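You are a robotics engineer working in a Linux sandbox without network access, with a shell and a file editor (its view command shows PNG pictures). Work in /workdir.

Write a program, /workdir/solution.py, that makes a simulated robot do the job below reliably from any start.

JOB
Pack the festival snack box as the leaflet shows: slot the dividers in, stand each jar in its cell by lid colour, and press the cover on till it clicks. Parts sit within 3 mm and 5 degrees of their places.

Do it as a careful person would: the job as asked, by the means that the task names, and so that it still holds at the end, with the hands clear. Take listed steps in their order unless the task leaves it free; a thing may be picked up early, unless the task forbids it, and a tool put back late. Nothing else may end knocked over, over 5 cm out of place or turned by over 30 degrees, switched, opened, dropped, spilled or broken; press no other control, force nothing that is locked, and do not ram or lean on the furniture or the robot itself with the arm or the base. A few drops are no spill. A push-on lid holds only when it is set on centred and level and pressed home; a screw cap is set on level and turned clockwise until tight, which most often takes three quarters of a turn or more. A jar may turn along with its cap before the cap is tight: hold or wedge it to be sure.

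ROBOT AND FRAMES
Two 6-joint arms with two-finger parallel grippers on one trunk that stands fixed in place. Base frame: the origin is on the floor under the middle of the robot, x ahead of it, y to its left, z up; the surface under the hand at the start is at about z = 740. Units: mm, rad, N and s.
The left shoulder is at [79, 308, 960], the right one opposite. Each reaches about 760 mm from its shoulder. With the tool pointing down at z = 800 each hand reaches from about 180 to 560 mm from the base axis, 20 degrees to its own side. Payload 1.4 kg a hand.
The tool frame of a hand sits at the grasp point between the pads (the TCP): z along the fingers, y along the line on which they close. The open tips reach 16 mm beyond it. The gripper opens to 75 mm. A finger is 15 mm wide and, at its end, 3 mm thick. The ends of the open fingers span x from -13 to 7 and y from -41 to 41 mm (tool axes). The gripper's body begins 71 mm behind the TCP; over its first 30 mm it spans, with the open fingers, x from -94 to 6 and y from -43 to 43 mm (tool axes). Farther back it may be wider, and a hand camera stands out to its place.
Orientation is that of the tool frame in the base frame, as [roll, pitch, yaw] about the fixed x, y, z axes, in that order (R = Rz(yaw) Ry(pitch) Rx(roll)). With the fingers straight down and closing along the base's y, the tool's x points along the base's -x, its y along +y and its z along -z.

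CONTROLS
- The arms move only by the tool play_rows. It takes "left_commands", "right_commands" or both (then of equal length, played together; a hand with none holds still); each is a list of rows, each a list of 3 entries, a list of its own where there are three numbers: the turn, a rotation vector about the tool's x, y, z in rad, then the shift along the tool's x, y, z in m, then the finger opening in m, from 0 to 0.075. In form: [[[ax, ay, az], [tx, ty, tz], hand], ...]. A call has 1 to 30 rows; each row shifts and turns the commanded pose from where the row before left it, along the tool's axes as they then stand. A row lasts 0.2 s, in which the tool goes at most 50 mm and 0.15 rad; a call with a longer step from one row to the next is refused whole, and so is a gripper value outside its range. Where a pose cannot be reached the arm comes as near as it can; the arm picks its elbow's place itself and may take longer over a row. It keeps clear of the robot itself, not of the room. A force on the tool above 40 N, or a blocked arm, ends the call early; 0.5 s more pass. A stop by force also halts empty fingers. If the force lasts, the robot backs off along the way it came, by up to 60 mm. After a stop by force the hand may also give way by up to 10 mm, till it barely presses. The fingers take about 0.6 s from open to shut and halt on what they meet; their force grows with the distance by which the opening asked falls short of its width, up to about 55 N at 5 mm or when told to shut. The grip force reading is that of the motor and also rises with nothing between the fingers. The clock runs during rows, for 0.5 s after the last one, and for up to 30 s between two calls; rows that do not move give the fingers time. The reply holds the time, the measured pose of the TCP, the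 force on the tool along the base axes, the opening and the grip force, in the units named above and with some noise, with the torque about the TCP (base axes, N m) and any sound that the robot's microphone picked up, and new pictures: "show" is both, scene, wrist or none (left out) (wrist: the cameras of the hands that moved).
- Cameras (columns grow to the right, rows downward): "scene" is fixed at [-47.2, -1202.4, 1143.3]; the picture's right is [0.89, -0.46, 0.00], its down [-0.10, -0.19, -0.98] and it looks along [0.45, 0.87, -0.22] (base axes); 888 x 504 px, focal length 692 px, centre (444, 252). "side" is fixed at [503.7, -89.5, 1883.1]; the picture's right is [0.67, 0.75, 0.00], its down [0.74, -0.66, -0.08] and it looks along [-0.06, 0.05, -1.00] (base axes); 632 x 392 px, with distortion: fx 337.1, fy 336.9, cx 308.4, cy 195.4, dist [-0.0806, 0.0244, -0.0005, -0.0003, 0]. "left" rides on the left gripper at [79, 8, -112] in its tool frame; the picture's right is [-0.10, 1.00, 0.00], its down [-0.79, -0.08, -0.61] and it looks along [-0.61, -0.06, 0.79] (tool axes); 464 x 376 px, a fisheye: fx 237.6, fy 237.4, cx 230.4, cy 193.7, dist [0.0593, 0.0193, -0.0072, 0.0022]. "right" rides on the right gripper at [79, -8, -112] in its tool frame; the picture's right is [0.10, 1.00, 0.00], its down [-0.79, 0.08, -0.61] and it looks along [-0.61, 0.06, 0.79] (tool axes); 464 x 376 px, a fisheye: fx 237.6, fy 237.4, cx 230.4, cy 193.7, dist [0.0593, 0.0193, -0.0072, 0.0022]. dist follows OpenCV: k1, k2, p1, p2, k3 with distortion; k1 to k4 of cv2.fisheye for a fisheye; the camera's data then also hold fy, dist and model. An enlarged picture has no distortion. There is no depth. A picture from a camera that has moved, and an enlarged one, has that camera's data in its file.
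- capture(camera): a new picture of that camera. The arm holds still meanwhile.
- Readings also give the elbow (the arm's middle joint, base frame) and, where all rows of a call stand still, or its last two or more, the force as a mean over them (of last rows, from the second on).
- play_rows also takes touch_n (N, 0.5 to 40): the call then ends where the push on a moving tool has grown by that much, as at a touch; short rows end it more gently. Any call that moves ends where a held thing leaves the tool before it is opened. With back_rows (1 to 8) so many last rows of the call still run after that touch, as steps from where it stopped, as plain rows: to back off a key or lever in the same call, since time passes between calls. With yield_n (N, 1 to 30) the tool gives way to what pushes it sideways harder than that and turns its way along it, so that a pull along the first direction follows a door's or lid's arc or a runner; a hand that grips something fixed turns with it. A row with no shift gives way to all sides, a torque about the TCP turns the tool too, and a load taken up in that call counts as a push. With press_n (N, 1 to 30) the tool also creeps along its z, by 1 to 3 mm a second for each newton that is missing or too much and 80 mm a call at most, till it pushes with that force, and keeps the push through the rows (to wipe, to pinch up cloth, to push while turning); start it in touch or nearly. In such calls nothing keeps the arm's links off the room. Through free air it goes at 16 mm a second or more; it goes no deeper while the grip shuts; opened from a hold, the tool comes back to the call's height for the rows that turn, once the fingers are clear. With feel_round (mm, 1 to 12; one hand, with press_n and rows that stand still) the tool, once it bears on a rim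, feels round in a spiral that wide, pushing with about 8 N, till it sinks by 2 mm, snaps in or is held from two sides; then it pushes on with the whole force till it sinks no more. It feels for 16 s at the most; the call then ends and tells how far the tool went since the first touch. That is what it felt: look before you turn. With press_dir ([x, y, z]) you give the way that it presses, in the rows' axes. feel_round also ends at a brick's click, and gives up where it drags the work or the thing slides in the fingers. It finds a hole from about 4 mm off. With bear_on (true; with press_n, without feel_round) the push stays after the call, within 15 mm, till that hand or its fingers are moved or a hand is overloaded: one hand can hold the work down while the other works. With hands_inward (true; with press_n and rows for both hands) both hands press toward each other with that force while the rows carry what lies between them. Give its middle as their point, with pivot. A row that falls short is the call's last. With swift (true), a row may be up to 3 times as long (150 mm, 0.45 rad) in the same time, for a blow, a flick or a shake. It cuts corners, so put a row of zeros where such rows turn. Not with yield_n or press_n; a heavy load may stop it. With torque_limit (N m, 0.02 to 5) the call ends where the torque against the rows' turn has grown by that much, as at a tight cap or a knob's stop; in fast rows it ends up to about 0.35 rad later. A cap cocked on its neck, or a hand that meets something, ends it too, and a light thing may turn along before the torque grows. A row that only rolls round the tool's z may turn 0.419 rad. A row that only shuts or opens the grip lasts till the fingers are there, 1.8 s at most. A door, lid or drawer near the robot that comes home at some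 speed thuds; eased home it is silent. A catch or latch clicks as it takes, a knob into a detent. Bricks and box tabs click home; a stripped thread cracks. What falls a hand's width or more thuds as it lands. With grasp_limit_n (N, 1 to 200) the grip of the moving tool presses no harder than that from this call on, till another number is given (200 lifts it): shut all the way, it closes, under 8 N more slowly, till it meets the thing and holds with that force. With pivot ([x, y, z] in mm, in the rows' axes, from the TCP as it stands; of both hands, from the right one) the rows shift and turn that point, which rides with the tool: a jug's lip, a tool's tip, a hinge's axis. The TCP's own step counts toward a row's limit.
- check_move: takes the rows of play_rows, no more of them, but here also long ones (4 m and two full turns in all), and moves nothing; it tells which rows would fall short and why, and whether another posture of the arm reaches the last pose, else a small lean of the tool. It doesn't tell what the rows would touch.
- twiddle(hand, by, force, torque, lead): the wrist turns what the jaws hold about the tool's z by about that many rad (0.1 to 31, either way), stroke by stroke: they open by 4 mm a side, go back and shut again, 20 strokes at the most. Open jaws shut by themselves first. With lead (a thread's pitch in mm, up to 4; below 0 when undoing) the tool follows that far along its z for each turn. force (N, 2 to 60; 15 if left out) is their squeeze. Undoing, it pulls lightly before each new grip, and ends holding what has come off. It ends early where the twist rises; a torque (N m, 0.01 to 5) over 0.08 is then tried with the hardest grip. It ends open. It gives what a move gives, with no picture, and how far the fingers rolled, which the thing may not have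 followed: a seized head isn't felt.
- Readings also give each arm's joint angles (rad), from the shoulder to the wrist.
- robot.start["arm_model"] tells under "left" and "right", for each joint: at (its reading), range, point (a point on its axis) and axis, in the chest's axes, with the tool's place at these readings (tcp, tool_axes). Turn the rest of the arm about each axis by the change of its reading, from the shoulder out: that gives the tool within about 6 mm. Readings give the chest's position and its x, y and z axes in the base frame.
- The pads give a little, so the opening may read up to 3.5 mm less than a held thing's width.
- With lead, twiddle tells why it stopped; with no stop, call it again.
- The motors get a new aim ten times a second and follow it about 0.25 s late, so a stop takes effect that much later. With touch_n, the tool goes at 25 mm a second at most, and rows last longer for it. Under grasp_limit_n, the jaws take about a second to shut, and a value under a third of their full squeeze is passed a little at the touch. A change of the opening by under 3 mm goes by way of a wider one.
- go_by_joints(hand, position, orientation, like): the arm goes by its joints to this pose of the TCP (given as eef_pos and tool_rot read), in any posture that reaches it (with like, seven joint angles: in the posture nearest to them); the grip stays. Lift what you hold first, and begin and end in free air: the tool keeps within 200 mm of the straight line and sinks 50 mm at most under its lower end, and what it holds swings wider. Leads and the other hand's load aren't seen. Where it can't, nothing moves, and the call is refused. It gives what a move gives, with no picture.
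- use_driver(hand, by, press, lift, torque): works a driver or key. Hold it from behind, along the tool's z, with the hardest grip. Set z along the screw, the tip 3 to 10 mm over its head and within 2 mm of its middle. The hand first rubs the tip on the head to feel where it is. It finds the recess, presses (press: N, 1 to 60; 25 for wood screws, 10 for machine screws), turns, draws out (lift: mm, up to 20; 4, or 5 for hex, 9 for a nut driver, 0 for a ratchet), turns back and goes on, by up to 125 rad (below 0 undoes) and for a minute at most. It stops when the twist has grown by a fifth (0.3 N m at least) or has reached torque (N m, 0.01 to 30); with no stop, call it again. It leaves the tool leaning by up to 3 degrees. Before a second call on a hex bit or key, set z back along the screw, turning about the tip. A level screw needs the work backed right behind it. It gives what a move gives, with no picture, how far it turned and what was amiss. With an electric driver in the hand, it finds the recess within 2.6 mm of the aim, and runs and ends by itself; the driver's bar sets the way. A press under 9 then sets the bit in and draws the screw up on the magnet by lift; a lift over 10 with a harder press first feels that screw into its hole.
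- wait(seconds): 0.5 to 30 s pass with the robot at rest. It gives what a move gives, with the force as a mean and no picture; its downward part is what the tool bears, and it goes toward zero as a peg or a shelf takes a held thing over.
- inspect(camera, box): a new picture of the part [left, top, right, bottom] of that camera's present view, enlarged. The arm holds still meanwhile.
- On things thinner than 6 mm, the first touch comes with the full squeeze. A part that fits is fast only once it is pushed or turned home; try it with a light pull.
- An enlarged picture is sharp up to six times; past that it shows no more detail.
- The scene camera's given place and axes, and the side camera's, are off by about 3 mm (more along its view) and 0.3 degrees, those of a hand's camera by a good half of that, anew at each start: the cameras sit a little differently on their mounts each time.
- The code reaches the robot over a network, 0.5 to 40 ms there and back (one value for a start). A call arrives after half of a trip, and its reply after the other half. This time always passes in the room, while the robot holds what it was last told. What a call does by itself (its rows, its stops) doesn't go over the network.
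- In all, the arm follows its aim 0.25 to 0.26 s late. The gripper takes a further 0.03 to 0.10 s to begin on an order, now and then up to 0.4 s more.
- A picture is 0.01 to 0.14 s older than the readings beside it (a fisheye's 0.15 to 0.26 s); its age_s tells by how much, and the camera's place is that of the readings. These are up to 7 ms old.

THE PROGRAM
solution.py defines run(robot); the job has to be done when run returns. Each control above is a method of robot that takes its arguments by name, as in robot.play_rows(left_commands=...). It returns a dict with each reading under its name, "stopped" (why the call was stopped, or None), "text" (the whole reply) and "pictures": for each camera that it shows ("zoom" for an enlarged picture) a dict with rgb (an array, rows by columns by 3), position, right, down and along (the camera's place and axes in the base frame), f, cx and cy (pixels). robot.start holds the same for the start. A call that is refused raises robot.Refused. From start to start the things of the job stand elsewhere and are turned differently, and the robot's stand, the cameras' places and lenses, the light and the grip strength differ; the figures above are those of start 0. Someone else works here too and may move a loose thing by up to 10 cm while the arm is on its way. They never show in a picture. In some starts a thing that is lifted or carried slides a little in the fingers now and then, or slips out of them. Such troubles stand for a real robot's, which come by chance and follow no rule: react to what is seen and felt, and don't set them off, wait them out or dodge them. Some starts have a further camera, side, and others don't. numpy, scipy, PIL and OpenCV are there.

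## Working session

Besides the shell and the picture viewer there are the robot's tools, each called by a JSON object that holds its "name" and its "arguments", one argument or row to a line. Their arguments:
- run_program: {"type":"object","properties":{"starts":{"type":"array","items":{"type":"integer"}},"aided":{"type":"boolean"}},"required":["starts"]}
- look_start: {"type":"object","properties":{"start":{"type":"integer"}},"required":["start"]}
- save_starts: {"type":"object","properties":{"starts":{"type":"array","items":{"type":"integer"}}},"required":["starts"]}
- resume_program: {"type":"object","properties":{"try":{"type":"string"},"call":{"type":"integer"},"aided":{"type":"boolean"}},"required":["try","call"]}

Start 0 reads:
clock: 0.0
left_eef_pos: [290.1, 413.9, 964.7]
left_tool_rot: [3.136, -0.025, -3.13]
left_force: [-0.2, 0.3, -0.6]
left_wrist_torque: [-0.04, 0.01, 0.0]
left_width: 74.9
left_grasp_force: 0.1
left_joint angles: [-0.387, 0.115, 0.0, 1.77, 1.278, 1.585, -0.375]
left_elbow: [107.0, 319.1, 1222.0]
right_eef_pos: [340.6, -198.3, 968.8]
right_tool_rot: [3.131, -0.002, -3.131]
right_force: [0.5, -0.5, -0.1]
right_wrist_torque: [-0.02, 0.01, -0.02]
right_width: 74.9
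right_grasp_force: 0.0
right_joint angles: [0.3, 0.26, 0.0, 1.576, 1.304, 1.56, 0.29]
right_elbow: [143.9, -274.0, 1215.0]
chest position: [0.0, 0.0, 960.0]
chest axes: [[1.0, -0.0002, 0.0], [0.0002, 1.0, 0.0], [0.0, 0.0, 1.0]]
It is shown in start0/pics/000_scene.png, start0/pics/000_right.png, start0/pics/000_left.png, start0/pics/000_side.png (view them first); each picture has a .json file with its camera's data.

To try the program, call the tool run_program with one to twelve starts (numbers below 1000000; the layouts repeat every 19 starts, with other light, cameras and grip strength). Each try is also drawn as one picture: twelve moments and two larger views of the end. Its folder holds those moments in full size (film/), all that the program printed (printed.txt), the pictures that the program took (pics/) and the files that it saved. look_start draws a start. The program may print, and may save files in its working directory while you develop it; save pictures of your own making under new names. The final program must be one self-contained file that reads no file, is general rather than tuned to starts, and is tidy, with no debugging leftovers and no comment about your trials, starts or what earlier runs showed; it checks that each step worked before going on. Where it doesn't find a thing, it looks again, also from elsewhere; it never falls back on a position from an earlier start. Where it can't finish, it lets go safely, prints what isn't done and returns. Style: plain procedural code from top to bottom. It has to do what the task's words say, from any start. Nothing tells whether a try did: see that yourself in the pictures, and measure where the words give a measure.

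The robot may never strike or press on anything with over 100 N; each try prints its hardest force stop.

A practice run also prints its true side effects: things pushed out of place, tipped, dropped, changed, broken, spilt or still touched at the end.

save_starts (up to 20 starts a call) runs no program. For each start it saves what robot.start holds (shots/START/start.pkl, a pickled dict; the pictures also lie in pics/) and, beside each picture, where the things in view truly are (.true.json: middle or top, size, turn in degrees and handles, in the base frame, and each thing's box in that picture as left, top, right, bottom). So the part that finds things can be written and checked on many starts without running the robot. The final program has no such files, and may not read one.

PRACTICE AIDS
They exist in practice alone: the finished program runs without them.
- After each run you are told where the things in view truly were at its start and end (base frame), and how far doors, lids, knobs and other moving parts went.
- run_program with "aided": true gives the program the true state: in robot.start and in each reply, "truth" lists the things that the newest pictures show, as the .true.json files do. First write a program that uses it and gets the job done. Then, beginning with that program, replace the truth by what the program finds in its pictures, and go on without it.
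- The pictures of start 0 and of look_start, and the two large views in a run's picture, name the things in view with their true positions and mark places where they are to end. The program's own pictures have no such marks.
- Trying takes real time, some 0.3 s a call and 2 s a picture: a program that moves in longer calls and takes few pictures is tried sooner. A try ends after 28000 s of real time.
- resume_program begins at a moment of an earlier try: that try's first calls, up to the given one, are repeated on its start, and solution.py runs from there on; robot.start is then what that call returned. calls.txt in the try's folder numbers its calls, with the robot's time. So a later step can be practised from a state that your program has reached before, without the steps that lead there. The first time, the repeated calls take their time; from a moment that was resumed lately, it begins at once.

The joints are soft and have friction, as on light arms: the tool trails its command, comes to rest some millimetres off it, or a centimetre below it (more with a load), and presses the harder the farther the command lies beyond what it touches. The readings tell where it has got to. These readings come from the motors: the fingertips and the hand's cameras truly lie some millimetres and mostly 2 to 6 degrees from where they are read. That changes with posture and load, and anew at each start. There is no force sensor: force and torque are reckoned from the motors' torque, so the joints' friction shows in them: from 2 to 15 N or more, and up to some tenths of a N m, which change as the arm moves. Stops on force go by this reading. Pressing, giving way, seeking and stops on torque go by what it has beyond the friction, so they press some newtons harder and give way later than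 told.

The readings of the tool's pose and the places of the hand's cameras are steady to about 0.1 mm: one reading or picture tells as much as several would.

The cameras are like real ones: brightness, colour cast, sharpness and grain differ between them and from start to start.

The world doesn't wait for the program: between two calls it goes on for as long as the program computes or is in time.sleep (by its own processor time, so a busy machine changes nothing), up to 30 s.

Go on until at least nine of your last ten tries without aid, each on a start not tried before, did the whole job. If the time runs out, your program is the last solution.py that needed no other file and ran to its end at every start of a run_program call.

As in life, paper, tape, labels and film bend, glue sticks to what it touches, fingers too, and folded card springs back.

```bash
cd /workdir && ls -laR . | head -60 && cat start0/pics/*.json && nproc && free -g && python3 -c "import cv2, scipy, numpy; print(cv2.__version__, scipy.__version__, numpy.__version__)"
```

```text
.:
total 16
drwxr-xr-x  4 agent agent 4096 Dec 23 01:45 .
drwxr-xr-x 22 root  root  4096 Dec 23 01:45 ..
drwxr-xr-x  2 agent agent 4096 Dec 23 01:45 pics
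drwxr-xr-x  3 agent agent 4096 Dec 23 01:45 start0

./pics:
total 8
drwxr-xr-x 2 agent agent 4096 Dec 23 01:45 .
drwxr-xr-x 4 agent agent 4096 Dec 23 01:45 ..

./start0:
total 12
drwxr-xr-x 3 agent agent 4096 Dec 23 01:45 .
drwxr-xr-x 4 agent agent 4096 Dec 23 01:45 ..
drwxr-xr-x 2 agent agent 4096 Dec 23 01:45 pics

./start0/pics:
total 1496
drwxr-xr-x 2 agent agent   4096 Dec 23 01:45 .
drwxr-xr-x 3 agent agent   4096 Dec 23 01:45 ..
-rw-r--r-- 1 agent agent    273 Jan  1  1970 000_left.json
-rw-r--r-- 1 agent agent 236036 Jan  1  1970 000_left.png
-rw-r--r-- 1 agent agent    272 Jan  1  1970 000_right.json
-rw-r--r-- 1 agent agent 269897 Jan  1  1970 000_right.png
-rw-r--r-- 1 agent agent    197 Jan  1  1970 000_scene.json
-rw-r--r-- 1 agent agent 572569 Jan  1  1970 000_scene.png
-rw-r--r-- 1 agent agent    275 Jan  1  1970 000_side.json
-rw-r--r-- 1 agent agent 423173 Jan  1  1970 000_side.png
{"position": [213.4, 420.3, 1078.9], "right": [0.0856, 0.9963, 0.0045], "down": [0.8029, -0.0717, 0.5917], "along": [0.5899, -0.0471, -0.8061], "f": 237.6, "cx": 230.4, "cy": 193.7, "fy": 237.4, "dist": [0.0593, 0.0193, -0.0072, 0.0022], "model": "fisheye", "age_s": 0.202}{"position": [262.6, -207.8, 1080.3], "right": [-0.1084, 0.9941, 0.0122], "down": [0.7872, 0.0783, 0.6116], "along": [0.6071, 0.0759, -0.791], "f": 237.6, "cx": 230.4, "cy": 193.7, "fy": 237.4, "dist": [0.0593, 0.0193, -0.0072, 0.0022], "model": "fisheye", "age_s": 0.162}{"position": [-47.2, -1202.4, 1143.3], "right": [0.8871, -0.4616, 0.0], "down": [-0.1001, -0.1924, -0.9762], "along": [0.4506, 0.866, -0.2169], "f": 692.4, "cx": 444.0, "cy": 252.0, "age_s": 0.094}{"position": [503.7, -89.5, 1883.1], "right": [0.6663, 0.7457, 0.0], "down": [0.7433, -0.6641, -0.0812], "along": [-0.0605, 0.0541, -0.9967], "f":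 337.1, "cx": 308.4, "cy": 195.4, "fy": 336.9, "dist": [-0.0806, 0.0244, -0.0005, -0.0003, 0], "model": "radial", "age_s": 0.047}2
               total        used        free      shared  buff/cache   available
Mem:               3           0           3           0           0           3
Swap:              0           0           0
4.12.0 1.16.1 2.3.5
```

View /workdir/start0/pics/000_scene.png

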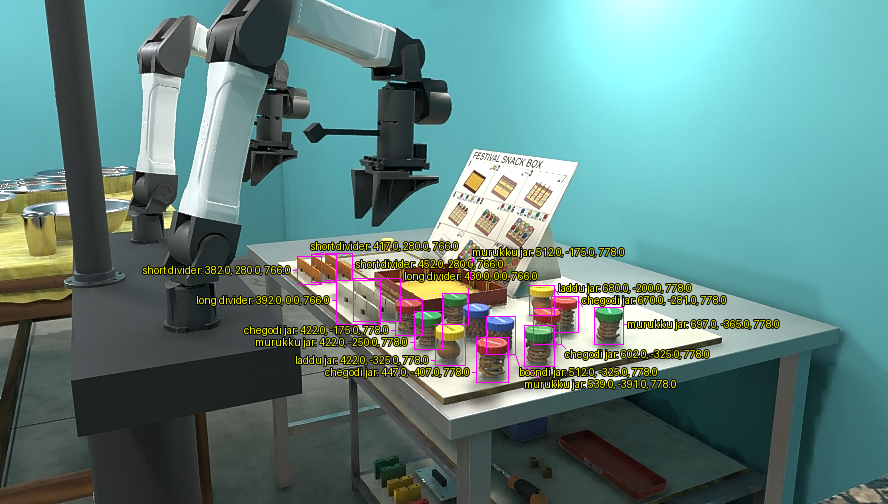

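View /workdir/start0/pics/000_right.png

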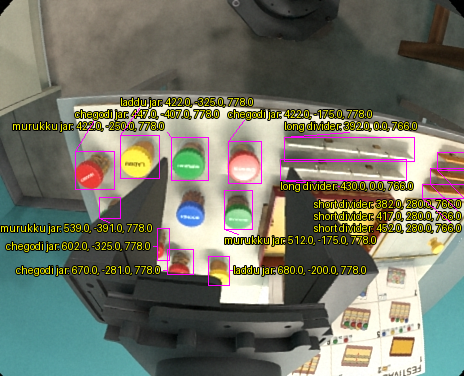

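View /workdir/start0/pics/000_left.png

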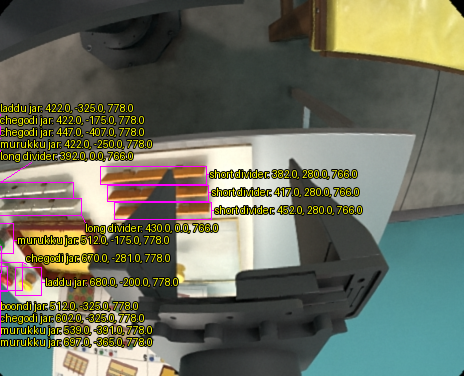

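View /workdir/start0/pics/000_side.png

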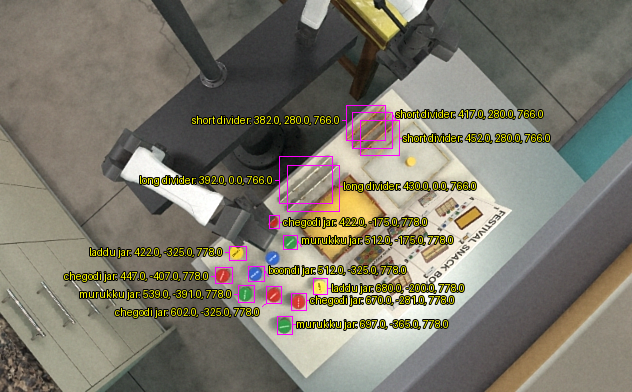

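{"name": "save_starts", "arguments": {
  "starts": [0,1,2,3,4,5,6,7,8,9,10,11,12,13,14,15,16,17,18,19]
}}

```text
shots/0: start.pkl, pics/000_scene.true.json, pics/000_right.true.json, pics/000_left.true.json, pics/000_side.true.json
shots/1: start.pkl, pics/000_scene.true.json, pics/000_right.true.json, pics/000_left.true.json, pics/000_side.true.json
shots/2: start.pkl, pics/000_scene.true.json, pics/000_right.true.json, pics/000_left.true.json, pics/000_side.true.json
shots/3: start.pkl, pics/000_scene.true.json, pics/000_right.true.json, pics/000_left.true.json, pics/000_side.true.json
shots/4: start.pkl, pics/000_scene.true.json, pics/000_right.true.json, pics/000_left.true.json, pics/000_side.true.json
shots/5: start.pkl, pics/000_scene.true.json, pics/000_right.true.json, pics/000_left.true.json, pics/000_side.true.json
shots/6: start.pkl, pics/000_scene.true.json, pics/000_right.true.json, pics/000_left.true.json, pics/000_side.true.json
shots/7: start.pkl, pics/000_scene.true.json, pics/000_right.true.json, pics/000_left.true.json, pics/000_side.true.json
shots/8: start.pkl, pics/000_scene.true.json, pics/000_right.true.json, pics/000_left.true.json, pics/000_side.true.json
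shots/9: start.pkl, pics/000_scene.true.json, pics/000_right.true.json, pics/000_left.true.json, pics/000_side.true.json
shots/10: start.pkl, pics/000_scene.true.json, pics/000_right.true.json, pics/000_left.true.json, pics/000_side.true.json
shots/11: start.pkl, pics/000_scene.true.json, pics/000_right.true.json, pics/000_left.true.json, pics/000_side.true.json
shots/12: start.pkl, pics/000_scene.true.json, pics/000_right.true.json, pics/000_left.true.json, pics/000_side.true.json
shots/13: start.pkl, pics/000_scene.true.json, pics/000_right.true.json, pics/000_left.true.json, pics/000_side.true.json
shots/14: start.pkl, pics/000_scene.true.json, pics/000_right.true.json, pics/000_left.true.json, pics/000_side.true.json
shots/15: start.pkl, pics/000_scene.true.json, pics/000_right.true.json, pics/000_left.true.json, pics/000_side.true.json
shots/16: start.pkl, pics/000_scene.true.json, pics/000_right.true.json, pics/000_left.true.json, pics/000_side.true.json
shots/17: start.pkl, pics/000_scene.true.json, pics/000_right.true.json, pics/000_left.true.json, pics/000_side.true.json
shots/18: start.pkl, pics/000_scene.true.json, pics/000_right.true.json, pics/000_left.true.json, pics/000_side.true.json
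shots/19: start.pkl, pics/000_scene.true.json, pics/000_right.true.json, pics/000_left.true.json, pics/000_side.true.json
```

```bash
cd /workdir && ls shots/0 shots/0/pics; for f in shots/0/pics/*.true.json; do echo $f; cat $f; echo; done; python3 -c "
import pickle
d=pickle.load(open('shots/0/start.pkl','rb'))
for k,v in d.items():
    if k=='pictures':
        for c,p in v.items():
            print(c,{a:(b.shape if a=='rgb' else b) for a,b in p.items()})
    else: print(k,':',v)
"
```

```text
shots/0:
pics
start.pkl

shots/0/pics:
000_left.json
000_left.png
000_left.true.json
000_right.json
000_right.png
000_right.true.json
000_scene.json
000_scene.png
000_scene.true.json
000_side.json
000_side.png
000_side.true.json
shots/0/pics/000_left.true.json
{"time_s": 0.0, "things": [{"name": "long divider", "centre": [392.0, 0.0, 766.0], "size": [231.0, 3.0, 28.0], "yaw": -90.0, "tilt": 0, "foot_top_z": [752.0, 780.0], "box": [-11, 182, 73, 198]}, {"name": "long divider", "centre": [430.0, 0.0, 766.0], "size": [231.0, 3.0, 28.0], "yaw": -90.0, "tilt": 0, "foot_top_z": [752.0, 780.0], "box": [-3, 198, 81, 215]}, {"name": "short divider", "centre": [382.0, 280.0, 766.0], "size": [173.0, 3.0, 28.0], "yaw": -90.0, "tilt": 0, "foot_top_z": [752.0, 780.0], "box": [100, 166, 206, 184]}, {"name": "short divider", "centre": [417.0, 280.0, 766.0], "size": [173.0, 3.0, 28.0], "yaw": -90.0, "tilt": 0, "foot_top_z": [752.0, 780.0], "box": [107, 185, 208, 201]}, {"name": "short divider", "centre": [452.0, 280.0, 766.0], "size": [173.0, 3.0, 28.0], "yaw": -90.0, "tilt": 0, "foot_top_z": [752.0, 780.0], "box": [114, 202, 211, 219]}, {"name": "boondi jar", "centre": [512.0, -325.0, 778.0], "size": [44.0, 44.0, 52.0], "yaw": -90.0, "tilt": 0, "foot_top_z": [752.0, 804.0], "box": [-41, 223,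 -18, 250]}, {"name": "laddu jar", "centre": [680.0, -200.0, 778.0], "size": [44.0, 44.0, 52.0], "yaw": 146.0, "tilt": 0, "foot_top_z": [752.0, 804.0], "box": [15, 267, 41, 295]}, {"name": "murukku jar", "centre": [422.0, -250.0, 778.0], "size": [44.0, 44.0, 52.0], "yaw": -90.0, "tilt": 0, "foot_top_z": [752.0, 804.0], "box": [-47, 197, -24, 224]}, {"name": "chegodi jar", "centre": [602.0, -325.0, 778.0], "size": [44.0, 44.0, 52.0], "yaw": -90.0, "tilt": 0, "foot_top_z": [752.0, 804.0], "box": [-24, 246, 1, 273]}, {"name": "murukku jar", "centre": [512.0, -175.0, 778.0], "size": [44.0, 44.0, 52.0], "yaw": -90.0, "tilt": 0, "foot_top_z": [752.0, 804.0], "box": [-13, 223, 13, 253]}, {"name": "chegodi jar", "centre": [447.0, -407.0, 778.0], "size": [44.0, 44.0, 52.0], "yaw": 117.0, "tilt": 0, "foot_top_z": [752.0, 804.0], "box": [-66, 206, -43, 231]}, {"name": "chegodi jar", "centre": [670.0, -281.0, 778.0], "size": [44.0, 44.0, 52.0], "yaw": -43.0, "tilt": 0, "foot_top_z": [752.0, 804.0], "box": [-3, 262, 22, 290]}, {"name": "murukku jar", "centre": [539.0, -391.0, 778.0], "size": [44.0, 44.0, 52.0], "yaw": 131.0, "tilt": 0, "foot_top_z": [752.0, 804.0], "box": [-47, 231, -30, 255]}, {"name": "chegodi jar", "centre": [422.0, -175.0, 778.0], "size": [44.0, 44.0, 52.0], "yaw": -90.0, "tilt": 0, "foot_top_z": [752.0, 804.0], "box": [-32, 195, -4, 224]}, {"name": "murukku jar", "centre": [697.0, -365.0, 778.0], "size": [44.0, 44.0, 52.0], "yaw": 57.0, "tilt": 0, "foot_top_z": [752.0, 804.0], "box": [-13, 266, 7, 291]}, {"name": "laddu jar", "centre": [422.0, -325.0, 778.0], "size": [44.0, 44.0, 52.0], "yaw": -90.0, "tilt": 0, "foot_top_z": [752.0, 804.0], "box": [-59, 198, -39, 224]}]}
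shots/0/pics/000_right.true.json
{"time_s": 0.0, "things": [{"name": "long divider", "centre": [392.0, 0.0, 766.0], "size": [231.0, 3.0, 28.0], "yaw": -90.0, "tilt": 0, "foot_top_z": [752.0, 780.0], "box": [284, 137, 414, 161]}, {"name": "long divider", "centre": [430.0, 0.0, 766.0], "size": [231.0, 3.0, 28.0], "yaw": -90.0, "tilt": 0, "foot_top_z": [752.0, 780.0], "box": [280, 159, 406, 180]}, {"name": "short divider", "centre": [382.0, 280.0, 766.0], "size": [173.0, 3.0, 28.0], "yaw": -90.0, "tilt": 0, "foot_top_z": [752.0, 780.0], "box": [437, 152, 493, 170]}, {"name": "short divider", "centre": [417.0, 280.0, 766.0], "size": [173.0, 3.0, 28.0], "yaw": -90.0, "tilt": 0, "foot_top_z": [752.0, 780.0], "box": [430, 168, 485, 184]}, {"name": "short divider", "centre": [452.0, 280.0, 766.0], "size": [173.0, 3.0, 28.0], "yaw": -90.0, "tilt": 0, "foot_top_z": [752.0, 780.0], "box": [422, 184, 478, 198]}, {"name": "boondi jar", "centre": [512.0, -325.0, 778.0], "size": [44.0, 44.0, 52.0], "yaw": -90.0, "tilt": 0, "foot_top_z": [752.0, 804.0]}, {"name": "laddu jar", "centre": [680.0, -200.0, 778.0], "size": [44.0, 44.0, 52.0], "yaw": 146.0, "tilt": 0, "foot_top_z": [752.0, 804.0], "box": [208, 256, 229, 285]}, {"name": "murukku jar", "centre": [422.0, -250.0, 778.0], "size": [44.0, 44.0, 52.0], "yaw": -90.0, "tilt": 0, "foot_top_z": [752.0, 804.0], "box": [171, 137, 208, 180]}, {"name": "chegodi jar", "centre": [602.0, -325.0, 778.0], "size": [44.0, 44.0, 52.0], "yaw": -90.0, "tilt": 0, "foot_top_z": [752.0, 804.0], "box": [157, 228, 169, 260]}, {"name": "murukku jar", "centre": [512.0, -175.0, 778.0], "size": [44.0, 44.0, 52.0], "yaw": -90.0, "tilt": 0, "foot_top_z": [752.0, 804.0], "box": [224, 190, 252, 229]}, {"name": "chegodi jar", "centre": [447.0, -407.0, 778.0], "size":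 [44.0, 44.0, 52.0], "yaw": 117.0, "tilt": 0, "foot_top_z": [752.0, 804.0], "box": [75, 151, 114, 189]}, {"name": "chegodi jar", "centre": [670.0, -281.0, 778.0], "size": [44.0, 44.0, 52.0], "yaw": -43.0, "tilt": 0, "foot_top_z": [752.0, 804.0], "box": [167, 249, 193, 274]}, {"name": "murukku jar", "centre": [539.0, -391.0, 778.0], "size": [44.0, 44.0, 52.0], "yaw": 131.0, "tilt": 0, "foot_top_z": [752.0, 804.0], "box": [99, 197, 120, 218]}, {"name": "chegodi jar", "centre": [422.0, -175.0, 778.0], "size": [44.0, 44.0, 52.0], "yaw": -90.0, "tilt": 0, "foot_top_z": [752.0, 804.0], "box": [228, 141, 261, 183]}, {"name": "murukku jar", "centre": [697.0, -365.0, 778.0], "size": [44.0, 44.0, 52.0], "yaw": 57.0, "tilt": 0, "foot_top_z": [752.0, 804.0]}, {"name": "laddu jar", "centre": [422.0, -325.0, 778.0], "size": [44.0, 44.0, 52.0], "yaw": -90.0, "tilt": 0, "foot_top_z": [752.0, 804.0], "box": [120, 135, 159, 178]}]}
shots/0/pics/000_scene.true.json
{"time_s": 0.0, "things": [{"name": "long divider", "centre": [392.0, 0.0, 766.0], "size": [231.0, 3.0, 28.0], "yaw": -90.0, "tilt": 0, "foot_top_z": [752.0, 780.0], "box": [336, 280, 380, 324]}, {"name": "long divider", "centre": [430.0, 0.0, 766.0], "size": [231.0, 3.0, 28.0], "yaw": -90.0, "tilt": 0, "foot_top_z": [752.0, 780.0], "box": [353, 278, 400, 321]}, {"name": "short divider", "centre": [382.0, 280.0, 766.0], "size": [173.0, 3.0, 28.0], "yaw": -90.0, "tilt": 0, "foot_top_z": [752.0, 780.0], "box": [297, 256, 321, 284]}, {"name": "short divider", "centre": [417.0, 280.0, 766.0], "size": [173.0, 3.0, 28.0], "yaw": -90.0, "tilt": 0, "foot_top_z": [752.0, 780.0], "box": [311, 254, 336, 282]}, {"name": "short divider", "centre": [452.0, 280.0, 766.0], "size": [173.0, 3.0, 28.0], "yaw": -90.0, "tilt": 0, "foot_top_z": [752.0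, 780.0], "box": [325, 253, 352, 280]}, {"name": "boondi jar", "centre": [512.0, -325.0, 778.0], "size": [44.0, 44.0, 52.0], "yaw": -90.0, "tilt": 0, "foot_top_z": [752.0, 804.0], "box": [486, 316, 515, 354]}, {"name": "laddu jar", "centre": [680.0, -200.0, 778.0], "size": [44.0, 44.0, 52.0], "yaw": 146.0, "tilt": 0, "foot_top_z": [752.0, 804.0], "box": [529, 285, 554, 315]}, {"name": "murukku jar", "centre": [422.0, -250.0, 778.0], "size": [44.0, 44.0, 52.0], "yaw": -90.0, "tilt": 0, "foot_top_z": [752.0, 804.0], "box": [414, 311, 442, 349]}, {"name": "chegodi jar", "centre": [602.0, -325.0, 778.0], "size": [44.0, 44.0, 52.0], "yaw": -90.0, "tilt": 0, "foot_top_z": [752.0, 804.0], "box": [533, 308, 561, 344]}, {"name": "murukku jar", "centre": [512.0, -175.0, 778.0], "size": [44.0, 44.0, 52.0], "yaw": -90.0, "tilt": 0, "foot_top_z": [752.0, 804.0], "box": [442, 293, 468, 326]}, {"name": "chegodi jar", "centre": [447.0, -407.0, 778.0], "size": [44.0, 44.0, 52.0], "yaw": 117.0, "tilt": 0, "foot_top_z": [752.0, 804.0], "box": [476, 337, 508, 382]}, {"name": "chegodi jar", "centre": [670.0, -281.0, 778.0], "size": [44.0, 44.0, 52.0], "yaw": -43.0, "tilt": 0, "foot_top_z": [752.0, 804.0], "box": [551, 296, 578, 332]}, {"name": "murukku jar", "centre": [539.0, -391.0, 778.0], "size": [44.0, 44.0, 52.0], "yaw": 131.0, "tilt": 0, "foot_top_z": [752.0, 804.0], "box": [524, 325, 554, 366]}, {"name": "chegodi jar", "centre": [422.0, -175.0, 778.0], "size": [44.0, 44.0, 52.0], "yaw": -90.0, "tilt": 0, "foot_top_z": [752.0, 804.0], "box": [395, 299, 422, 336]}, {"name": "murukku jar", "centre": [697.0, -365.0, 778.0], "size": [44.0, 44.0, 52.0], "yaw": 57.0, "tilt": 0, "foot_top_z": [752.0, 804.0], "box": [594, 307, 623, 344]}, {"name": "laddu jar", "centre": [422.0, -325.0, 778.0],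 "size": [44.0, 44.0, 52.0], "yaw": -90.0, "tilt": 0, "foot_top_z": [752.0, 804.0], "box": [435, 324, 465, 365]}]}
shots/0/pics/000_side.true.json
{"time_s": 0.0, "things": [{"name": "long divider", "centre": [392.0, 0.0, 766.0], "size": [231.0, 3.0, 28.0], "yaw": -90.0, "tilt": 0, "foot_top_z": [752.0, 780.0], "box": [279, 156, 332, 203]}, {"name": "long divider", "centre": [430.0, 0.0, 766.0], "size": [231.0, 3.0, 28.0], "yaw": -90.0, "tilt": 0, "foot_top_z": [752.0, 780.0], "box": [287, 165, 339, 211]}, {"name": "short divider", "centre": [382.0, 280.0, 766.0], "size": [173.0, 3.0, 28.0], "yaw": -90.0, "tilt": 0, "foot_top_z": [752.0, 780.0], "box": [346, 105, 385, 140]}, {"name": "short divider", "centre": [417.0, 280.0, 766.0], "size": [173.0, 3.0, 28.0], "yaw": -90.0, "tilt": 0, "foot_top_z": [752.0, 780.0], "box": [352, 112, 392, 148]}, {"name": "short divider", "centre": [452.0, 280.0, 766.0], "size": [173.0, 3.0, 28.0], "yaw": -90.0, "tilt": 0, "foot_top_z": [752.0, 780.0], "box": [360, 120, 399, 155]}, {"name": "boondi jar", "centre": [512.0, -325.0, 778.0], "size": [44.0, 44.0, 52.0], "yaw": -90.0, "tilt": 0, "foot_top_z": [752.0, 804.0], "box": [248, 266, 264, 281]}, {"name": "laddu jar", "centre": [680.0, -200.0, 778.0], "size": [44.0, 44.0, 52.0], "yaw": 146.0, "tilt": 0, "foot_top_z": [752.0, 804.0], "box": [313, 278, 327, 294]}, {"name": "murukku jar", "centre": [422.0, -250.0, 778.0], "size": [44.0, 44.0, 52.0], "yaw": -90.0, "tilt": 0, "foot_top_z": [752.0, 804.0]}, {"name": "chegodi jar", "centre": [602.0, -325.0, 778.0], "size": [44.0, 44.0, 52.0], "yaw": -90.0, "tilt": 0, "foot_top_z": [752.0, 804.0], "box": [266, 286, 281, 303]}, {"name": "murukku jar", "centre": [512.0, -175.0, 778.0], "size": [44.0, 44.0, 52.0], "yaw": -90.0, "tilt": 0, "foot_top_z":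 [752.0, 804.0], "box": [283, 235, 297, 249]}, {"name": "chegodi jar", "centre": [447.0, -407.0, 778.0], "size": [44.0, 44.0, 52.0], "yaw": 117.0, "tilt": 0, "foot_top_z": [752.0, 804.0], "box": [215, 267, 232, 283]}, {"name": "chegodi jar", "centre": [670.0, -281.0, 778.0], "size": [44.0, 44.0, 52.0], "yaw": -43.0, "tilt": 0, "foot_top_z": [752.0, 804.0], "box": [291, 293, 306, 310]}, {"name": "murukku jar", "centre": [539.0, -391.0, 778.0], "size": [44.0, 44.0, 52.0], "yaw": 131.0, "tilt": 0, "foot_top_z": [752.0, 804.0], "box": [238, 285, 254, 302]}, {"name": "chegodi jar", "centre": [422.0, -175.0, 778.0], "size": [44.0, 44.0, 52.0], "yaw": -90.0, "tilt": 0, "foot_top_z": [752.0, 804.0], "box": [269, 215, 279, 228]}, {"name": "murukku jar", "centre": [697.0, -365.0, 778.0], "size": [44.0, 44.0, 52.0], "yaw": 57.0, "tilt": 0, "foot_top_z": [752.0, 804.0], "box": [277, 316, 292, 334]}, {"name": "laddu jar", "centre": [422.0, -325.0, 778.0], "size": [44.0, 44.0, 52.0], "yaw": -90.0, "tilt": 0, "foot_top_z": [752.0, 804.0], "box": [229, 246, 246, 260]}]}
stopped : None
text : clock: 0.0
left_eef_pos: [290.1, 413.9, 964.7]
left_tool_rot: [3.136, -0.025, -3.13]
left_force: [-0.2, 0.3, -0.6]
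left_wrist_torque: [-0.04, 0.01, 0.0]
left_width: 74.9
left_grasp_force: 0.1
left_joint angles: [-0.387, 0.115, 0.0, 1.77, 1.278, 1.585, -0.375]
left_elbow: [107.0, 319.1, 1222.0]
right_eef_pos: [340.6, -198.3, 968.8]
right_tool_rot: [3.131, -0.002, -3.131]
right_force: [0.5, -0.5, -0.1]
right_wrist_torque: [-0.02, 0.01, -0.02]
right_width: 74.9
right_grasp_force: 0.0
right_joint angles: [0.3, 0.26, 0.0, 1.576, 1.304, 1.56, 0.29]
right_elbow: [143.9, -274.0, 1215.0]
chest position: [0.0, 0.0, 960.0]
chest axes: [[1.0, -0.0002, 0.0], [0.0002, 1.0, 0.0], [0.0, 0.0, 1.0]]
clock : 0.0
left_eef_pos : [290.1, 413.9, 964.7]
left_tool_rot : [3.136, -0.025, -3.13]
left_force : [-0.2, 0.3, -0.6]
left_wrist_torque : [-0.04, 0.01, 0.0]
left_width : 74.9
left_grasp_force : 0.1
left_joint angles : [-0.387, 0.115, 0.0, 1.77, 1.278, 1.585, -0.375]
left_elbow : [107.0, 319.1, 1222.0]
right_eef_pos : [340.6, -198.3, 968.8]
right_tool_rot : [3.131, -0.002, -3.131]
right_force : [0.5, -0.5, -0.1]
right_wrist_torque : [-0.02, 0.01, -0.02]
right_width : 74.9
right_grasp_force : 0.0
right_joint angles : [0.3, 0.26, 0.0, 1.576, 1.304, 1.56, 0.29]
right_elbow : [143.9, -274.0, 1215.0]
chest position : [0.0, 0.0, 960.0]
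chest axes : [[1.0, -0.0002, 0.0], [0.0002, 1.0, 0.0], [0.0, 0.0, 1.0]]
scene {'position': array([  -47.2, -1202.4,  1143.3]), 'right': array([ 0.8871, -0.4616,  0.    ]), 'down': array([-0.1001, -0.1924, -0.9762]), 'along': array([ 0.4506,  0.866 , -0.2169]), 'f': 692.4, 'cx': 444.0, 'cy': 252.0, 'age_s': 0.094, 'rgb': (504, 888, 3)}
right {'position': array([ 262.6, -207.8, 1080.3]), 'right': array([-0.1084,  0.9941,  0.0122]), 'down': array([0.7872, 0.0783, 0.6116]), 'along': array([ 0.6071,  0.0759, -0.791 ]), 'f': 237.6, 'cx': 230.4, 'cy': 193.7, 'fy': 237.4, 'dist': array([ 0.0593,  0.0193, -0.0072,  0.0022]), 'model': 'fisheye', 'age_s': 0.162, 'rgb': (376, 464, 3)}
left {'position': array([ 213.4,  420.3, 1078.9]), 'right': array([0.0856, 0.9963, 0.0045]), 'down': array([ 0.8029, -0.0717,  0.5917]), 'along': array([ 0.5899, -0.0471, -0.8061]), 'f': 237.6, 'cx': 230.4, 'cy': 193.7, 'fy': 237.4, 'dist': array([ 0.0593,  0.0193, -0.0072,  0.0022]), 'model': 'fisheye', 'age_s': 0.202, 'rgb': (376, 464, 3)}
side {'position': array([ 503.7,  -89.5, 1883.1]), 'right': array([0.6663, 0.7457, 0.    ]), 'down': array([ 0.7433, -0.6641, -0.0812]), 'along': array([-0.0605,  0.0541, -0.9967]), 'f': 337.1, 'cx': 308.4, 'cy': 195.4, 'fy': 336.9, 'dist': array([-0.0806,  0.0244, -0.0005, -0.0003,  0.    ]), 'model': 'radial', 'age_s': 0.047, 'rgb': (392, 632, 3)}
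arm_model : {'left': {'at': [-0.38799, 0.11502, 0.0, 1.76889, 1.2781, 1.58476, -0.37577], 'range': [[-2.58309, 3.01942], [-1.53589, 2.05949], [0.0, 0.0], [0.03491, 3.05433], [-1.53589, 1.53589], [0.03491, 3.10669], [-2.05949, 2.05949]], 'point': [[60.0, 300.0, -40.9], [78.5, 307.5, 0.0], [78.5, 307.5, 0.0], [106.6, 319.0, 262.3], [339.4, 414.2, 243.9], [374.6, 428.6, 169.1], [337.2, 413.8, 134.6]], 'axis': [[0.0, 0.0, -1.0], [-0.3784, 0.9256, 0.0], [0.0, 0.0, 0.0], [-0.3784, 0.9256, 0.0], [-0.3784, 0.9256, 0.0], [0.9255, 0.3783, -0.0204], [0.0242, -0.0051, 0.9997]], 'slides': [False, False, False, False, False, False, False], 'tcp': [290.0, 414.0, 4.7], 'tool_axes': [[-0.9996, -0.0122, 0.0241], [-0.0121, 0.9999, 0.0054], [-0.0242, 0.0051, -0.9997]]}, 'right': {'at': [0.3002, 0.25936, 0.0, 1.57568, 1.30428, 1.56015, 0.2892], 'range': [[-2.58309, 3.01942], [-1.53589, 2.05949], [0.0, 0.0], [0.03491, 3.05433], [-1.53589, 1.53589], [0.03491, 3.10669], [-2.05949, 2.05949]], 'point': [[60.0, -300.0, -40.9], [79.1, -294.1, 0.0], [79.1, -294.1, 0.0], [143.8, -274.0, 255.2], [384.7, -199.5, 249.1], [422.6, -187.8, 175.1], [384.8, -199.1, 139.8]], 'axis': [[0.0, 0.0, 1.0], [-0.2957, 0.9553, 0.0], [0.0, 0.0, 0.0], [-0.2957, 0.9553, 0.0], [-0.2957, 0.9553, 0.0], [-0.9553, -0.2957, -0.0022], [-0.0011, 0.0108, -0.9999]], 'slides': [False, False, False, False, False, False, False], 'tcp': [340.7, -198.1, 8.8], 'tool_axes': [[-0.9999, -0.0111, 0.001], [-0.011, 0.9999, 0.0108], [-0.0011, 0.0108, -0.9999]]}}
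```

```bash
cd /workdir && mkdir -p my && cat > my/m1.py <<'E'
import pickle, json, glob, numpy as np, cv2
ims=[];sd=[]
for s in range(20):
    d=pickle.load(open(f'shots/{s}/start.pkl','rb'))
    th={}
    for f in glob.glob(f'shots/{s}/pics/*.true.json'):
        for t in json.load(open(f))['things']:
            th[(t['name'],tuple(t['centre']))]=t
    print('==',s,list(d['pictures']),d['left_eef_pos'],d['right_eef_pos'],d['chest position'], d['pictures']['scene']['position'],d['pictures']['scene']['f'],d['pictures']['scene']['rgb'].shape, d['pictures']['left']['f'],d['pictures']['left']['rgb'].shape, d['pictures']['left'].get('model'))
    for k in sorted(th): print('   ',k,th[k]['size'],th[k]['yaw'])
    ims.append(cv2.resize(d['pictures']['scene']['rgb'],(640,363)))
for k in range(0,20,6):
    g=ims[k:k+6]
    while len(g)<6: g.append(g[0]*0)
    cv2.imwrite(f'my/scenes{k}.png',np.vstack([np.hstack(g[i:i+2]) for i in range(0,6,2)])[:,:,::-1])
E
python3 my/m1.py > my/m1.txt; grep == my/m1.txt; head -100 my/m1.txt
```

```text
== 0 ['scene', 'right', 'left', 'side'] [290.1, 413.9, 964.7] [340.6, -198.3, 968.8] [0.0, 0.0, 960.0] [  -47.2 -1202.4  1143.3] 692.4 (504, 888, 3) 237.6 (376, 464, 3) fisheye
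== 1 ['scene', 'right', 'left', 'side'] [286.8, 170.2, 1026.8] [274.4, -443.5, 964.9] [0.0, 0.0, 960.1] [ -11.7  917.4 1108.9] 692.4 (504, 888, 3) 237.6 (376, 464, 3) fisheye
== 2 ['scene', 'right', 'left', 'side'] [288.3, 416.4, 967.8] [227.9, -502.7, 990.3] [-0.0, -0.2, 959.9] [ 463.2 -929.4 1311.3] 642.2 (504, 888, 3) 237.6 (376, 464, 3) fisheye
== 3 ['scene', 'right', 'left', 'side'] [267.6, 40.2, 971.5] [301.7, -254.9, 1009.8] [-0.0, -0.0, 960.1] [ -11.1 1235.4 1147. ] 692.4 (504, 888, 3) 237.6 (376, 464, 3) fisheye
== 4 ['scene', 'right', 'left', 'side'] [257.3, 84.3, 992.4] [362.4, -258.0, 968.0] [-0.0, 0.2, 960.1] [ -691.  -1202.   1611.3] 692.4 (504, 888, 3) 237.6 (376, 464, 3) fisheye
== 5 ['scene', 'right', 'left', 'side'] [296.5, 152.4, 967.7] [271.8, -449.6, 966.7] [0.0, -0.0, 960.1] [-128.  1200.6 1331.5] 692.4 (504, 888, 3) 237.6 (376, 464, 3) fisheye
== 6 ['scene', 'right', 'left', 'side'] [314.4, 119.5, 968.5] [238.8, -490.5, 1017.8] [-0.1, -0.1, 960.1] [ -81.8 1128.5 1360.3] 692.4 (504, 888, 3) 237.6 (376, 464, 3) fisheye
== 7 ['scene', 'right', 'left', 'side'] [297.1, 149.0, 968.1] [282.0, -425.6, 966.1] [-0.1, -0.2, 959.9] [ 114.9  977.  1288.7] 599.1 (504, 888, 3) 237.6 (376, 464, 3) fisheye
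== 8 ['scene', 'right', 'left', 'side'] [270.9, 39.2, 970.4] [235.1, -493.0, 965.4] [0.2, 0.0, 960.1] [  84.9  884.6 1133.4] 670.0 (504, 888, 3) 237.6 (376, 464, 3) fisheye
== 9 ['scene', 'right', 'left', 'side'] [268.3, 55.6, 968.8] [311.0, -242.7, 994.3] [0.0, -0.0, 959.8] [ -126.4 -1117.4  1286.2] 692.4 (504, 888, 3) 237.6 (376, 464, 3) fisheye
== 10 ['scene', 'right', 'left', 'side'] [295.9, 157.9, 968.3] [273.4, -442.3, 994.5] [-0.0, -0.0, 959.8] [-102.   857.8 1281. ] 643.6 (504, 888, 3) 237.6 (376, 464, 3) fisheye
== 11 ['scene', 'right', 'left', 'side'] [266.1, 68.9, 968.5] [294.1, -156.7, 1022.4] [-0.0, 0.1, 960.1] [  -20.5 -1194.7  1220.3] 692.4 (504, 888, 3) 237.6 (376, 464, 3) fisheye
== 12 ['scene', 'right', 'left', 'side'] [269.3, 50.4, 969.7] [240.9, -489.9, 1007.3] [0.0, -0.0, 960.0] [ 137.1 1185.  1379.8] 692.4 (504, 888, 3) 237.6 (376, 464, 3) fisheye
== 13 ['scene', 'right', 'left', 'side'] [320.4, 95.2, 968.7] [295.2, -152.5, 967.7] [0.1, 0.1, 960.0] [  38.1  863.5 1164.6] 661.7 (504, 888, 3) 237.6 (376, 464, 3) fisheye
== 14 ['scene', 'right', 'left', 'side'] [267.3, 67.4, 968.2] [330.7, -214.4, 968.2] [0.0, 0.1, 960.0] [ 120.5  891.1 1201.2] 652.0 (504, 888, 3) 237.6 (376, 464, 3) fisheye
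== 15 ['scene', 'right', 'left', 'side'] [258.3, 86.1, 990.6] [323.0, -225.0, 967.8] [0.1, -0.0, 960.1] [ 117.7 -840.3 1151.5] 692.4 (504, 888, 3) 237.6 (376, 464, 3) fisheye
== 16 ['scene', 'right', 'left', 'side'] [300.3, 145.2, 1013.8] [256.6, -464.2, 966.3] [0.1, -0.0, 960.0] [-141.6 1137.9 1354.8] 692.4 (504, 888, 3) 237.6 (376, 464, 3) fisheye
== 17 ['scene', 'right', 'left', 'side'] [314.7, 110.6, 969.2] [240.2, -488.4, 965.5] [0.1, 0.0, 960.0] [ 252.9  910.2 1101.2] 673.3 (504, 888, 3) 237.6 (376, 464, 3) fisheye
== 18 ['scene', 'right', 'left', 'side'] [301.0, 138.8, 968.0] [316.7, -97.2, 969.4] [0.0, 0.0, 960.0] [-140.2 1241.8 1326. ] 692.4 (504, 888, 3) 237.6 (376, 464, 3) fisheye
== 19 ['scene', 'right', 'left', 'side'] [290.3, 414.3, 963.8] [222.7, -503.8, 966.6] [0.0, 0.1, 959.9] [-452.3 -956.9 1189.2] 692.4 (504, 888, 3) 237.6 (376, 464, 3) fisheye
== 0 ['scene', 'right', 'left', 'side'] [290.1, 413.9, 964.7] [340.6, -198.3, 968.8] [0.0, 0.0, 960.0] [  -47.2 -1202.4  1143.3] 692.4 (504, 888, 3) 237.6 (376, 464, 3) fisheye
    ('boondi jar', (512.0, -325.0, 778.0)) [44.0, 44.0, 52.0] -90.0
    ('chegodi jar', (422.0, -175.0, 778.0)) [44.0, 44.0, 52.0] -90.0
    ('chegodi jar', (447.0, -407.0, 778.0)) [44.0, 44.0, 52.0] 117.0
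    ('chegodi jar', (602.0, -325.0, 778.0)) [44.0, 44.0, 52.0] -90.0
    ('chegodi jar', (670.0, -281.0, 778.0)) [44.0, 44.0, 52.0] -43.0
    ('laddu jar', (422.0, -325.0, 778.0)) [44.0, 44.0, 52.0] -90.0
    ('laddu jar', (680.0, -200.0, 778.0)) [44.0, 44.0, 52.0] 146.0
    ('long divider', (392.0, 0.0, 766.0)) [231.0, 3.0, 28.0] -90.0
    ('long divider', (430.0, 0.0, 766.0)) [231.0, 3.0, 28.0] -90.0
    ('murukku jar', (422.0, -250.0, 778.0)) [44.0, 44.0, 52.0] -90.0
    ('murukku jar', (512.0, -175.0, 778.0)) [44.0, 44.0, 52.0] -90.0
    ('murukku jar', (539.0, -391.0, 778.0)) [44.0, 44.0, 52.0] 131.0
    ('murukku jar', (697.0, -365.0, 778.0)) [44.0, 44.0, 52.0] 57.0
    ('short divider', (382.0, 280.0, 766.0)) [173.0, 3.0, 28.0] -90.0
    ('short divider', (417.0, 280.0, 766.0)) [173.0, 3.0, 28.0] -90.0
    ('short divider', (452.0, 280.0, 766.0)) [173.0, 3.0, 28.0] -90.0
== 1 ['scene', 'right', 'left', 'side'] [286.8, 170.2, 1026.8] [274.4, -443.5, 964.9] [0.0, 0.0, 960.1] [ -11.7  917.4 1108.9] 692.4 (504, 888, 3) 237.6 (376, 464, 3) fisheye
    ('boondi jar', (512.0, -175.0, 778.0)) [44.0, 44.0, 52.0] -90.0
    ('chegodi jar', (410.0, -267.0, 778.0)) [44.0, 44.0, 52.0] 103.0
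    ('chegodi jar', (422.0, -25.0, 778.0)) [44.0, 44.0, 52.0] -90.0
    ('chegodi jar', (664.0, -42.0, 778.0)) [44.0, 44.0, 52.0] 86.0
    ('chegodi jar', (667.0, -116.0, 778.0)) [44.0, 44.0, 52.0] -1.0
    ('laddu jar', (441.0, -174.0, 778.0)) [44.0, 44.0, 52.0] 163.0
    ('laddu jar', (602.0, -25.0, 778.0)) [44.0, 44.0, 52.0] -90.0
    ('long divider', (392.0, 150.0, 766.0)) [231.0, 3.0, 28.0] -90.0
    ('long divider', (430.0, 150.0, 766.0)) [231.0, 3.0, 28.0] -90.0
    ('murukku jar', (422.0, -100.0, 778.0)) [44.0, 44.0, 52.0] -90.0
    ('murukku jar', (483.0, -8.0, 778.0)) [44.0, 44.0, 52.0] -13.0
    ('murukku jar', (512.0, -250.0, 778.0)) [44.0, 44.0, 52.0] -90.0
    ('murukku jar', (612.0, -201.0, 778.0)) [44.0, 44.0, 52.0] 34.0
    ('short divider', (382.0, 430.0, 766.0)) [173.0, 3.0, 28.0] -90.0
    ('short divider', (417.0, 430.0, 766.0)) [173.0, 3.0, 28.0] -90.0
    ('short divider', (452.0, 430.0, 766.0)) [173.0, 3.0, 28.0] -90.0
== 2 ['scene', 'right', 'left', 'side'] [288.3, 416.4, 967.8] [227.9, -502.7, 990.3] [-0.0, -0.2, 959.9] [ 463.2 -929.4 1311.3] 642.2 (504, 888, 3) 237.6 (376, 464, 3) fisheye
    ('boondi jar', (522.0, -333.0, 778.0)) [44.0, 44.0, 52.0] -6.0
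    ('chegodi jar', (435.0, -179.0, 778.0)) [44.0, 44.0, 52.0] 85.0
    ('chegodi jar', (442.0, -427.0, 778.0)) [44.0, 44.0, 52.0] 101.0
    ('chegodi jar', (602.0, -250.0, 778.0)) [44.0, 44.0, 52.0] -90.0
    ('chegodi jar', (692.0, -274.0, 778.0)) [44.0, 44.0, 52.0] -67.0
    ('laddu jar', (422.0, -325.0, 778.0)) [44.0, 44.0, 52.0] -90.0
    ('laddu jar', (571.0, -185.0, 778.0)) [44.0, 44.0, 52.0] 55.0
    ('long divider', (392.0, 0.0, 766.0)) [231.0, 3.0, 28.0] -90.0
    ('long divider', (430.0, 0.0, 766.0)) [231.0, 3.0, 28.0] -90.0
    ('murukku jar', (422.0, -250.0, 778.0)) [44.0, 44.0, 52.0] -90.0
    ('murukku jar', (499.0, -187.0, 778.0)) [44.0, 44.0, 52.0] 171.0
    ('murukku jar', (512.0, -400.0, 778.0)) [44.0, 44.0, 52.0] -90.0
    ('murukku jar', (644.0, -352.0, 778.0)) [44.0, 44.0, 52.0] 93.0
    ('short divider', (382.0, 280.0, 766.0)) [173.0, 3.0, 28.0] -90.0
    ('short divider', (417.0, 280.0, 766.0)) [173.0, 3.0, 28.0] -90.0
    ('short divider', (452.0, 280.0, 766.0)) [173.0, 3.0, 28.0] -90.0
== 3 ['scene', 'right', 'left', 'side'] [267.6, 40.2, 971.5] [301.7, -254.9, 1009.8] [-0.0, -0.0, 960.1] [ -11.1 1235.4 1147. ] 692.4 (504, 888, 3) 237.6 (376, 464, 3) fisheye
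    ('boondi jar', (412.0, -325.0, 778.0)) [44.0, 44.0, 52.0] -90.0
    ('chegodi jar', (264.0, -390.0, 778.0)) [44.0, 44.0, 52.0] 137.0
    ('chegodi jar', (322.0, -175.0, 778.0)) [44.0, 44.0, 52.0] -90.0
    ('chegodi jar', (482.0, -313.0, 778.0)) [44.0, 44.0, 52.0] -42.0
    ('chegodi jar', (583.0, -267.0, 778.0)) [44.0, 44.0, 52.0] -72.0
    ('laddu jar', (294.0, -315.0, 778.0)) [44.0, 44.0, 52.0] 2.0
    ('laddu jar', (546.0, -171.0, 778.0)) [44.0, 44.0, 52.0] 176.0
    ('long divider', (292.0, 0.0, 766.0)) [231.0, 3.0, 28.0] -90.0
    ('long divider', (330.0, 0.0, 766.0)) [231.0, 3.0, 28.0] -90.0
    ('murukku jar', (347.0, -242.0, 778.0)) [44.0, 44.0, 52.0] 1.0
    ('murukku jar', (423.0, -428.0, 778.0)) [44.0, 44.0, 52.0] -118.0
    ('murukku jar', (445.0, -192.0, 778.0)) [44.0, 44.0, 52.0] 92.0
    ('murukku jar', (545.0, -430.0, 778.0)) [44.0, 44.0, 52.0] -134.0
    ('short divider', (282.0, 280.0, 766.0)) [173.0, 3.0, 28.0] -90.0
    ('short divider', (317.0, 280.0, 766.0)) [173.0, 3.0, 28.0] -90.0
    ('short divider', (352.0, 280.0, 766.0)) [173.0, 3.0, 28.0] -90.0
== 4 ['scene', 'right', 'left', 'side'] [257.3, 84.3, 992.4] [362.4, -258.0, 968.0] [-0.0, 0.2, 960.1] [ -691.  -1202.   1611.3] 692.4 (504, 888, 3) 237.6 (376, 464, 3) fisheye
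    ('boondi jar', (412.0, -275.0, 778.0)) [44.0, 44.0, 52.0] -90.0
    ('chegodi jar', (271.0, -365.0, 778.0)) [44.0, 44.0, 52.0] -75.0
    ('chegodi jar', (322.0, -125.0, 778.0)) [44.0, 44.0, 52.0] -90.0
    ('chegodi jar', (483.0, -286.0, 778.0)) [44.0, 44.0, 52.0] -179.0
    ('chegodi jar', (575.0, -260.0, 778.0)) [44.0, 44.0, 52.0] -105.0
    ('laddu jar', (322.0, -275.0, 778.0)) [44.0, 44.0, 52.0] -90.0
    ('laddu jar', (475.0, -123.0, 778.0)) [44.0, 44.0, 52.0] -90.0
    ('long divider', (292.0, 50.0, 766.0)) [231.0, 3.0, 28.0] -90.0
    ('long divider', (330.0, 50.0, 766.0)) [231.0, 3.0, 28.0] -90.0
    ('murukku jar', (322.0, -200.0, 778.0)) [44.0, 44.0, 52.0] -90.0
    ('murukku jar', (364.0, -363.0, 778.0)) [44.0, 44.0, 52.0] -77.0
    ('murukku jar', (412.0, -125.0, 778.0)) [44.0, 44.0, 52.0] -90.0
    ('murukku jar', (554.0, -386.0, 778.0)) [44.0, 44.0, 52.0] -70.0
    ('short divider', (282.0, 330.0, 766.0)) [173.0, 3.0, 28.0] -90.0
    ('short divider', (317.0, 330.0, 766.0)) [173.0, 3.0, 28.0] -90.0
    ('short divider', (352.0, 330.0, 766.0)) [173.0, 3.0, 28.0] -90.0
== 5 ['scene', 'right', 'left', 'side'] [296.5, 152.4, 967.7] [271.8, -449.6, 966.7] [0.0, -0.0, 960.1] [-128.  1200.6 1331.5] 692.4 (504, 888, 3) 237.6 (376, 464, 3) fisheye
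    ('boondi jar', (512.0, -175.0, 778.0)) [44.0, 44.0, 52.0] -90.0
    ('chegodi jar', (409.0, -267.0, 778.0)) [44.0, 44.0, 52.0] -162.0
    ('chegodi jar', (422.0, -25.0, 778.0)) [44.0, 44.0, 52.0] -90.0
    ('chegodi jar', (602.0, -175.0, 778.0)) [44.0, 44.0, 52.0] -90.0
    ('chegodi jar', (693.0, -138.0, 778.0)) [44.0, 44.0, 52.0] -102.0
    ('laddu jar', (445.0, -163.0, 778.0)) [44.0, 44.0, 52.0] 176.0
    ('laddu jar', (688.0, -50.0, 778.0)) [44.0, 44.0, 52.0] -77.0
    ('long divider', (392.0, 150.0, 766.0)) [231.0, 3.0, 28.0] -90.0
    ('long divider', (430.0, 150.0, 766.0)) [231.0, 3.0, 28.0] -90.0
    ('murukku jar', (422.0, -100.0, 778.0)) [44.0, 44.0, 52.0] -90.0
    ('murukku jar', (512.0, -250.0, 778.0)) [44.0, 44.0, 52.0] -90.0
    ('murukku jar', (531.0, -31.0, 778.0)) [44.0, 44.0, 52.0] 10.0
    ('murukku jar', (624.0, -269.0, 778.0)) [44.0, 44.0, 52.0] -167.0
    ('short divider', (382.0, 430.0, 766.0)) [173.0, 3.0, 28.0] -90.0
```

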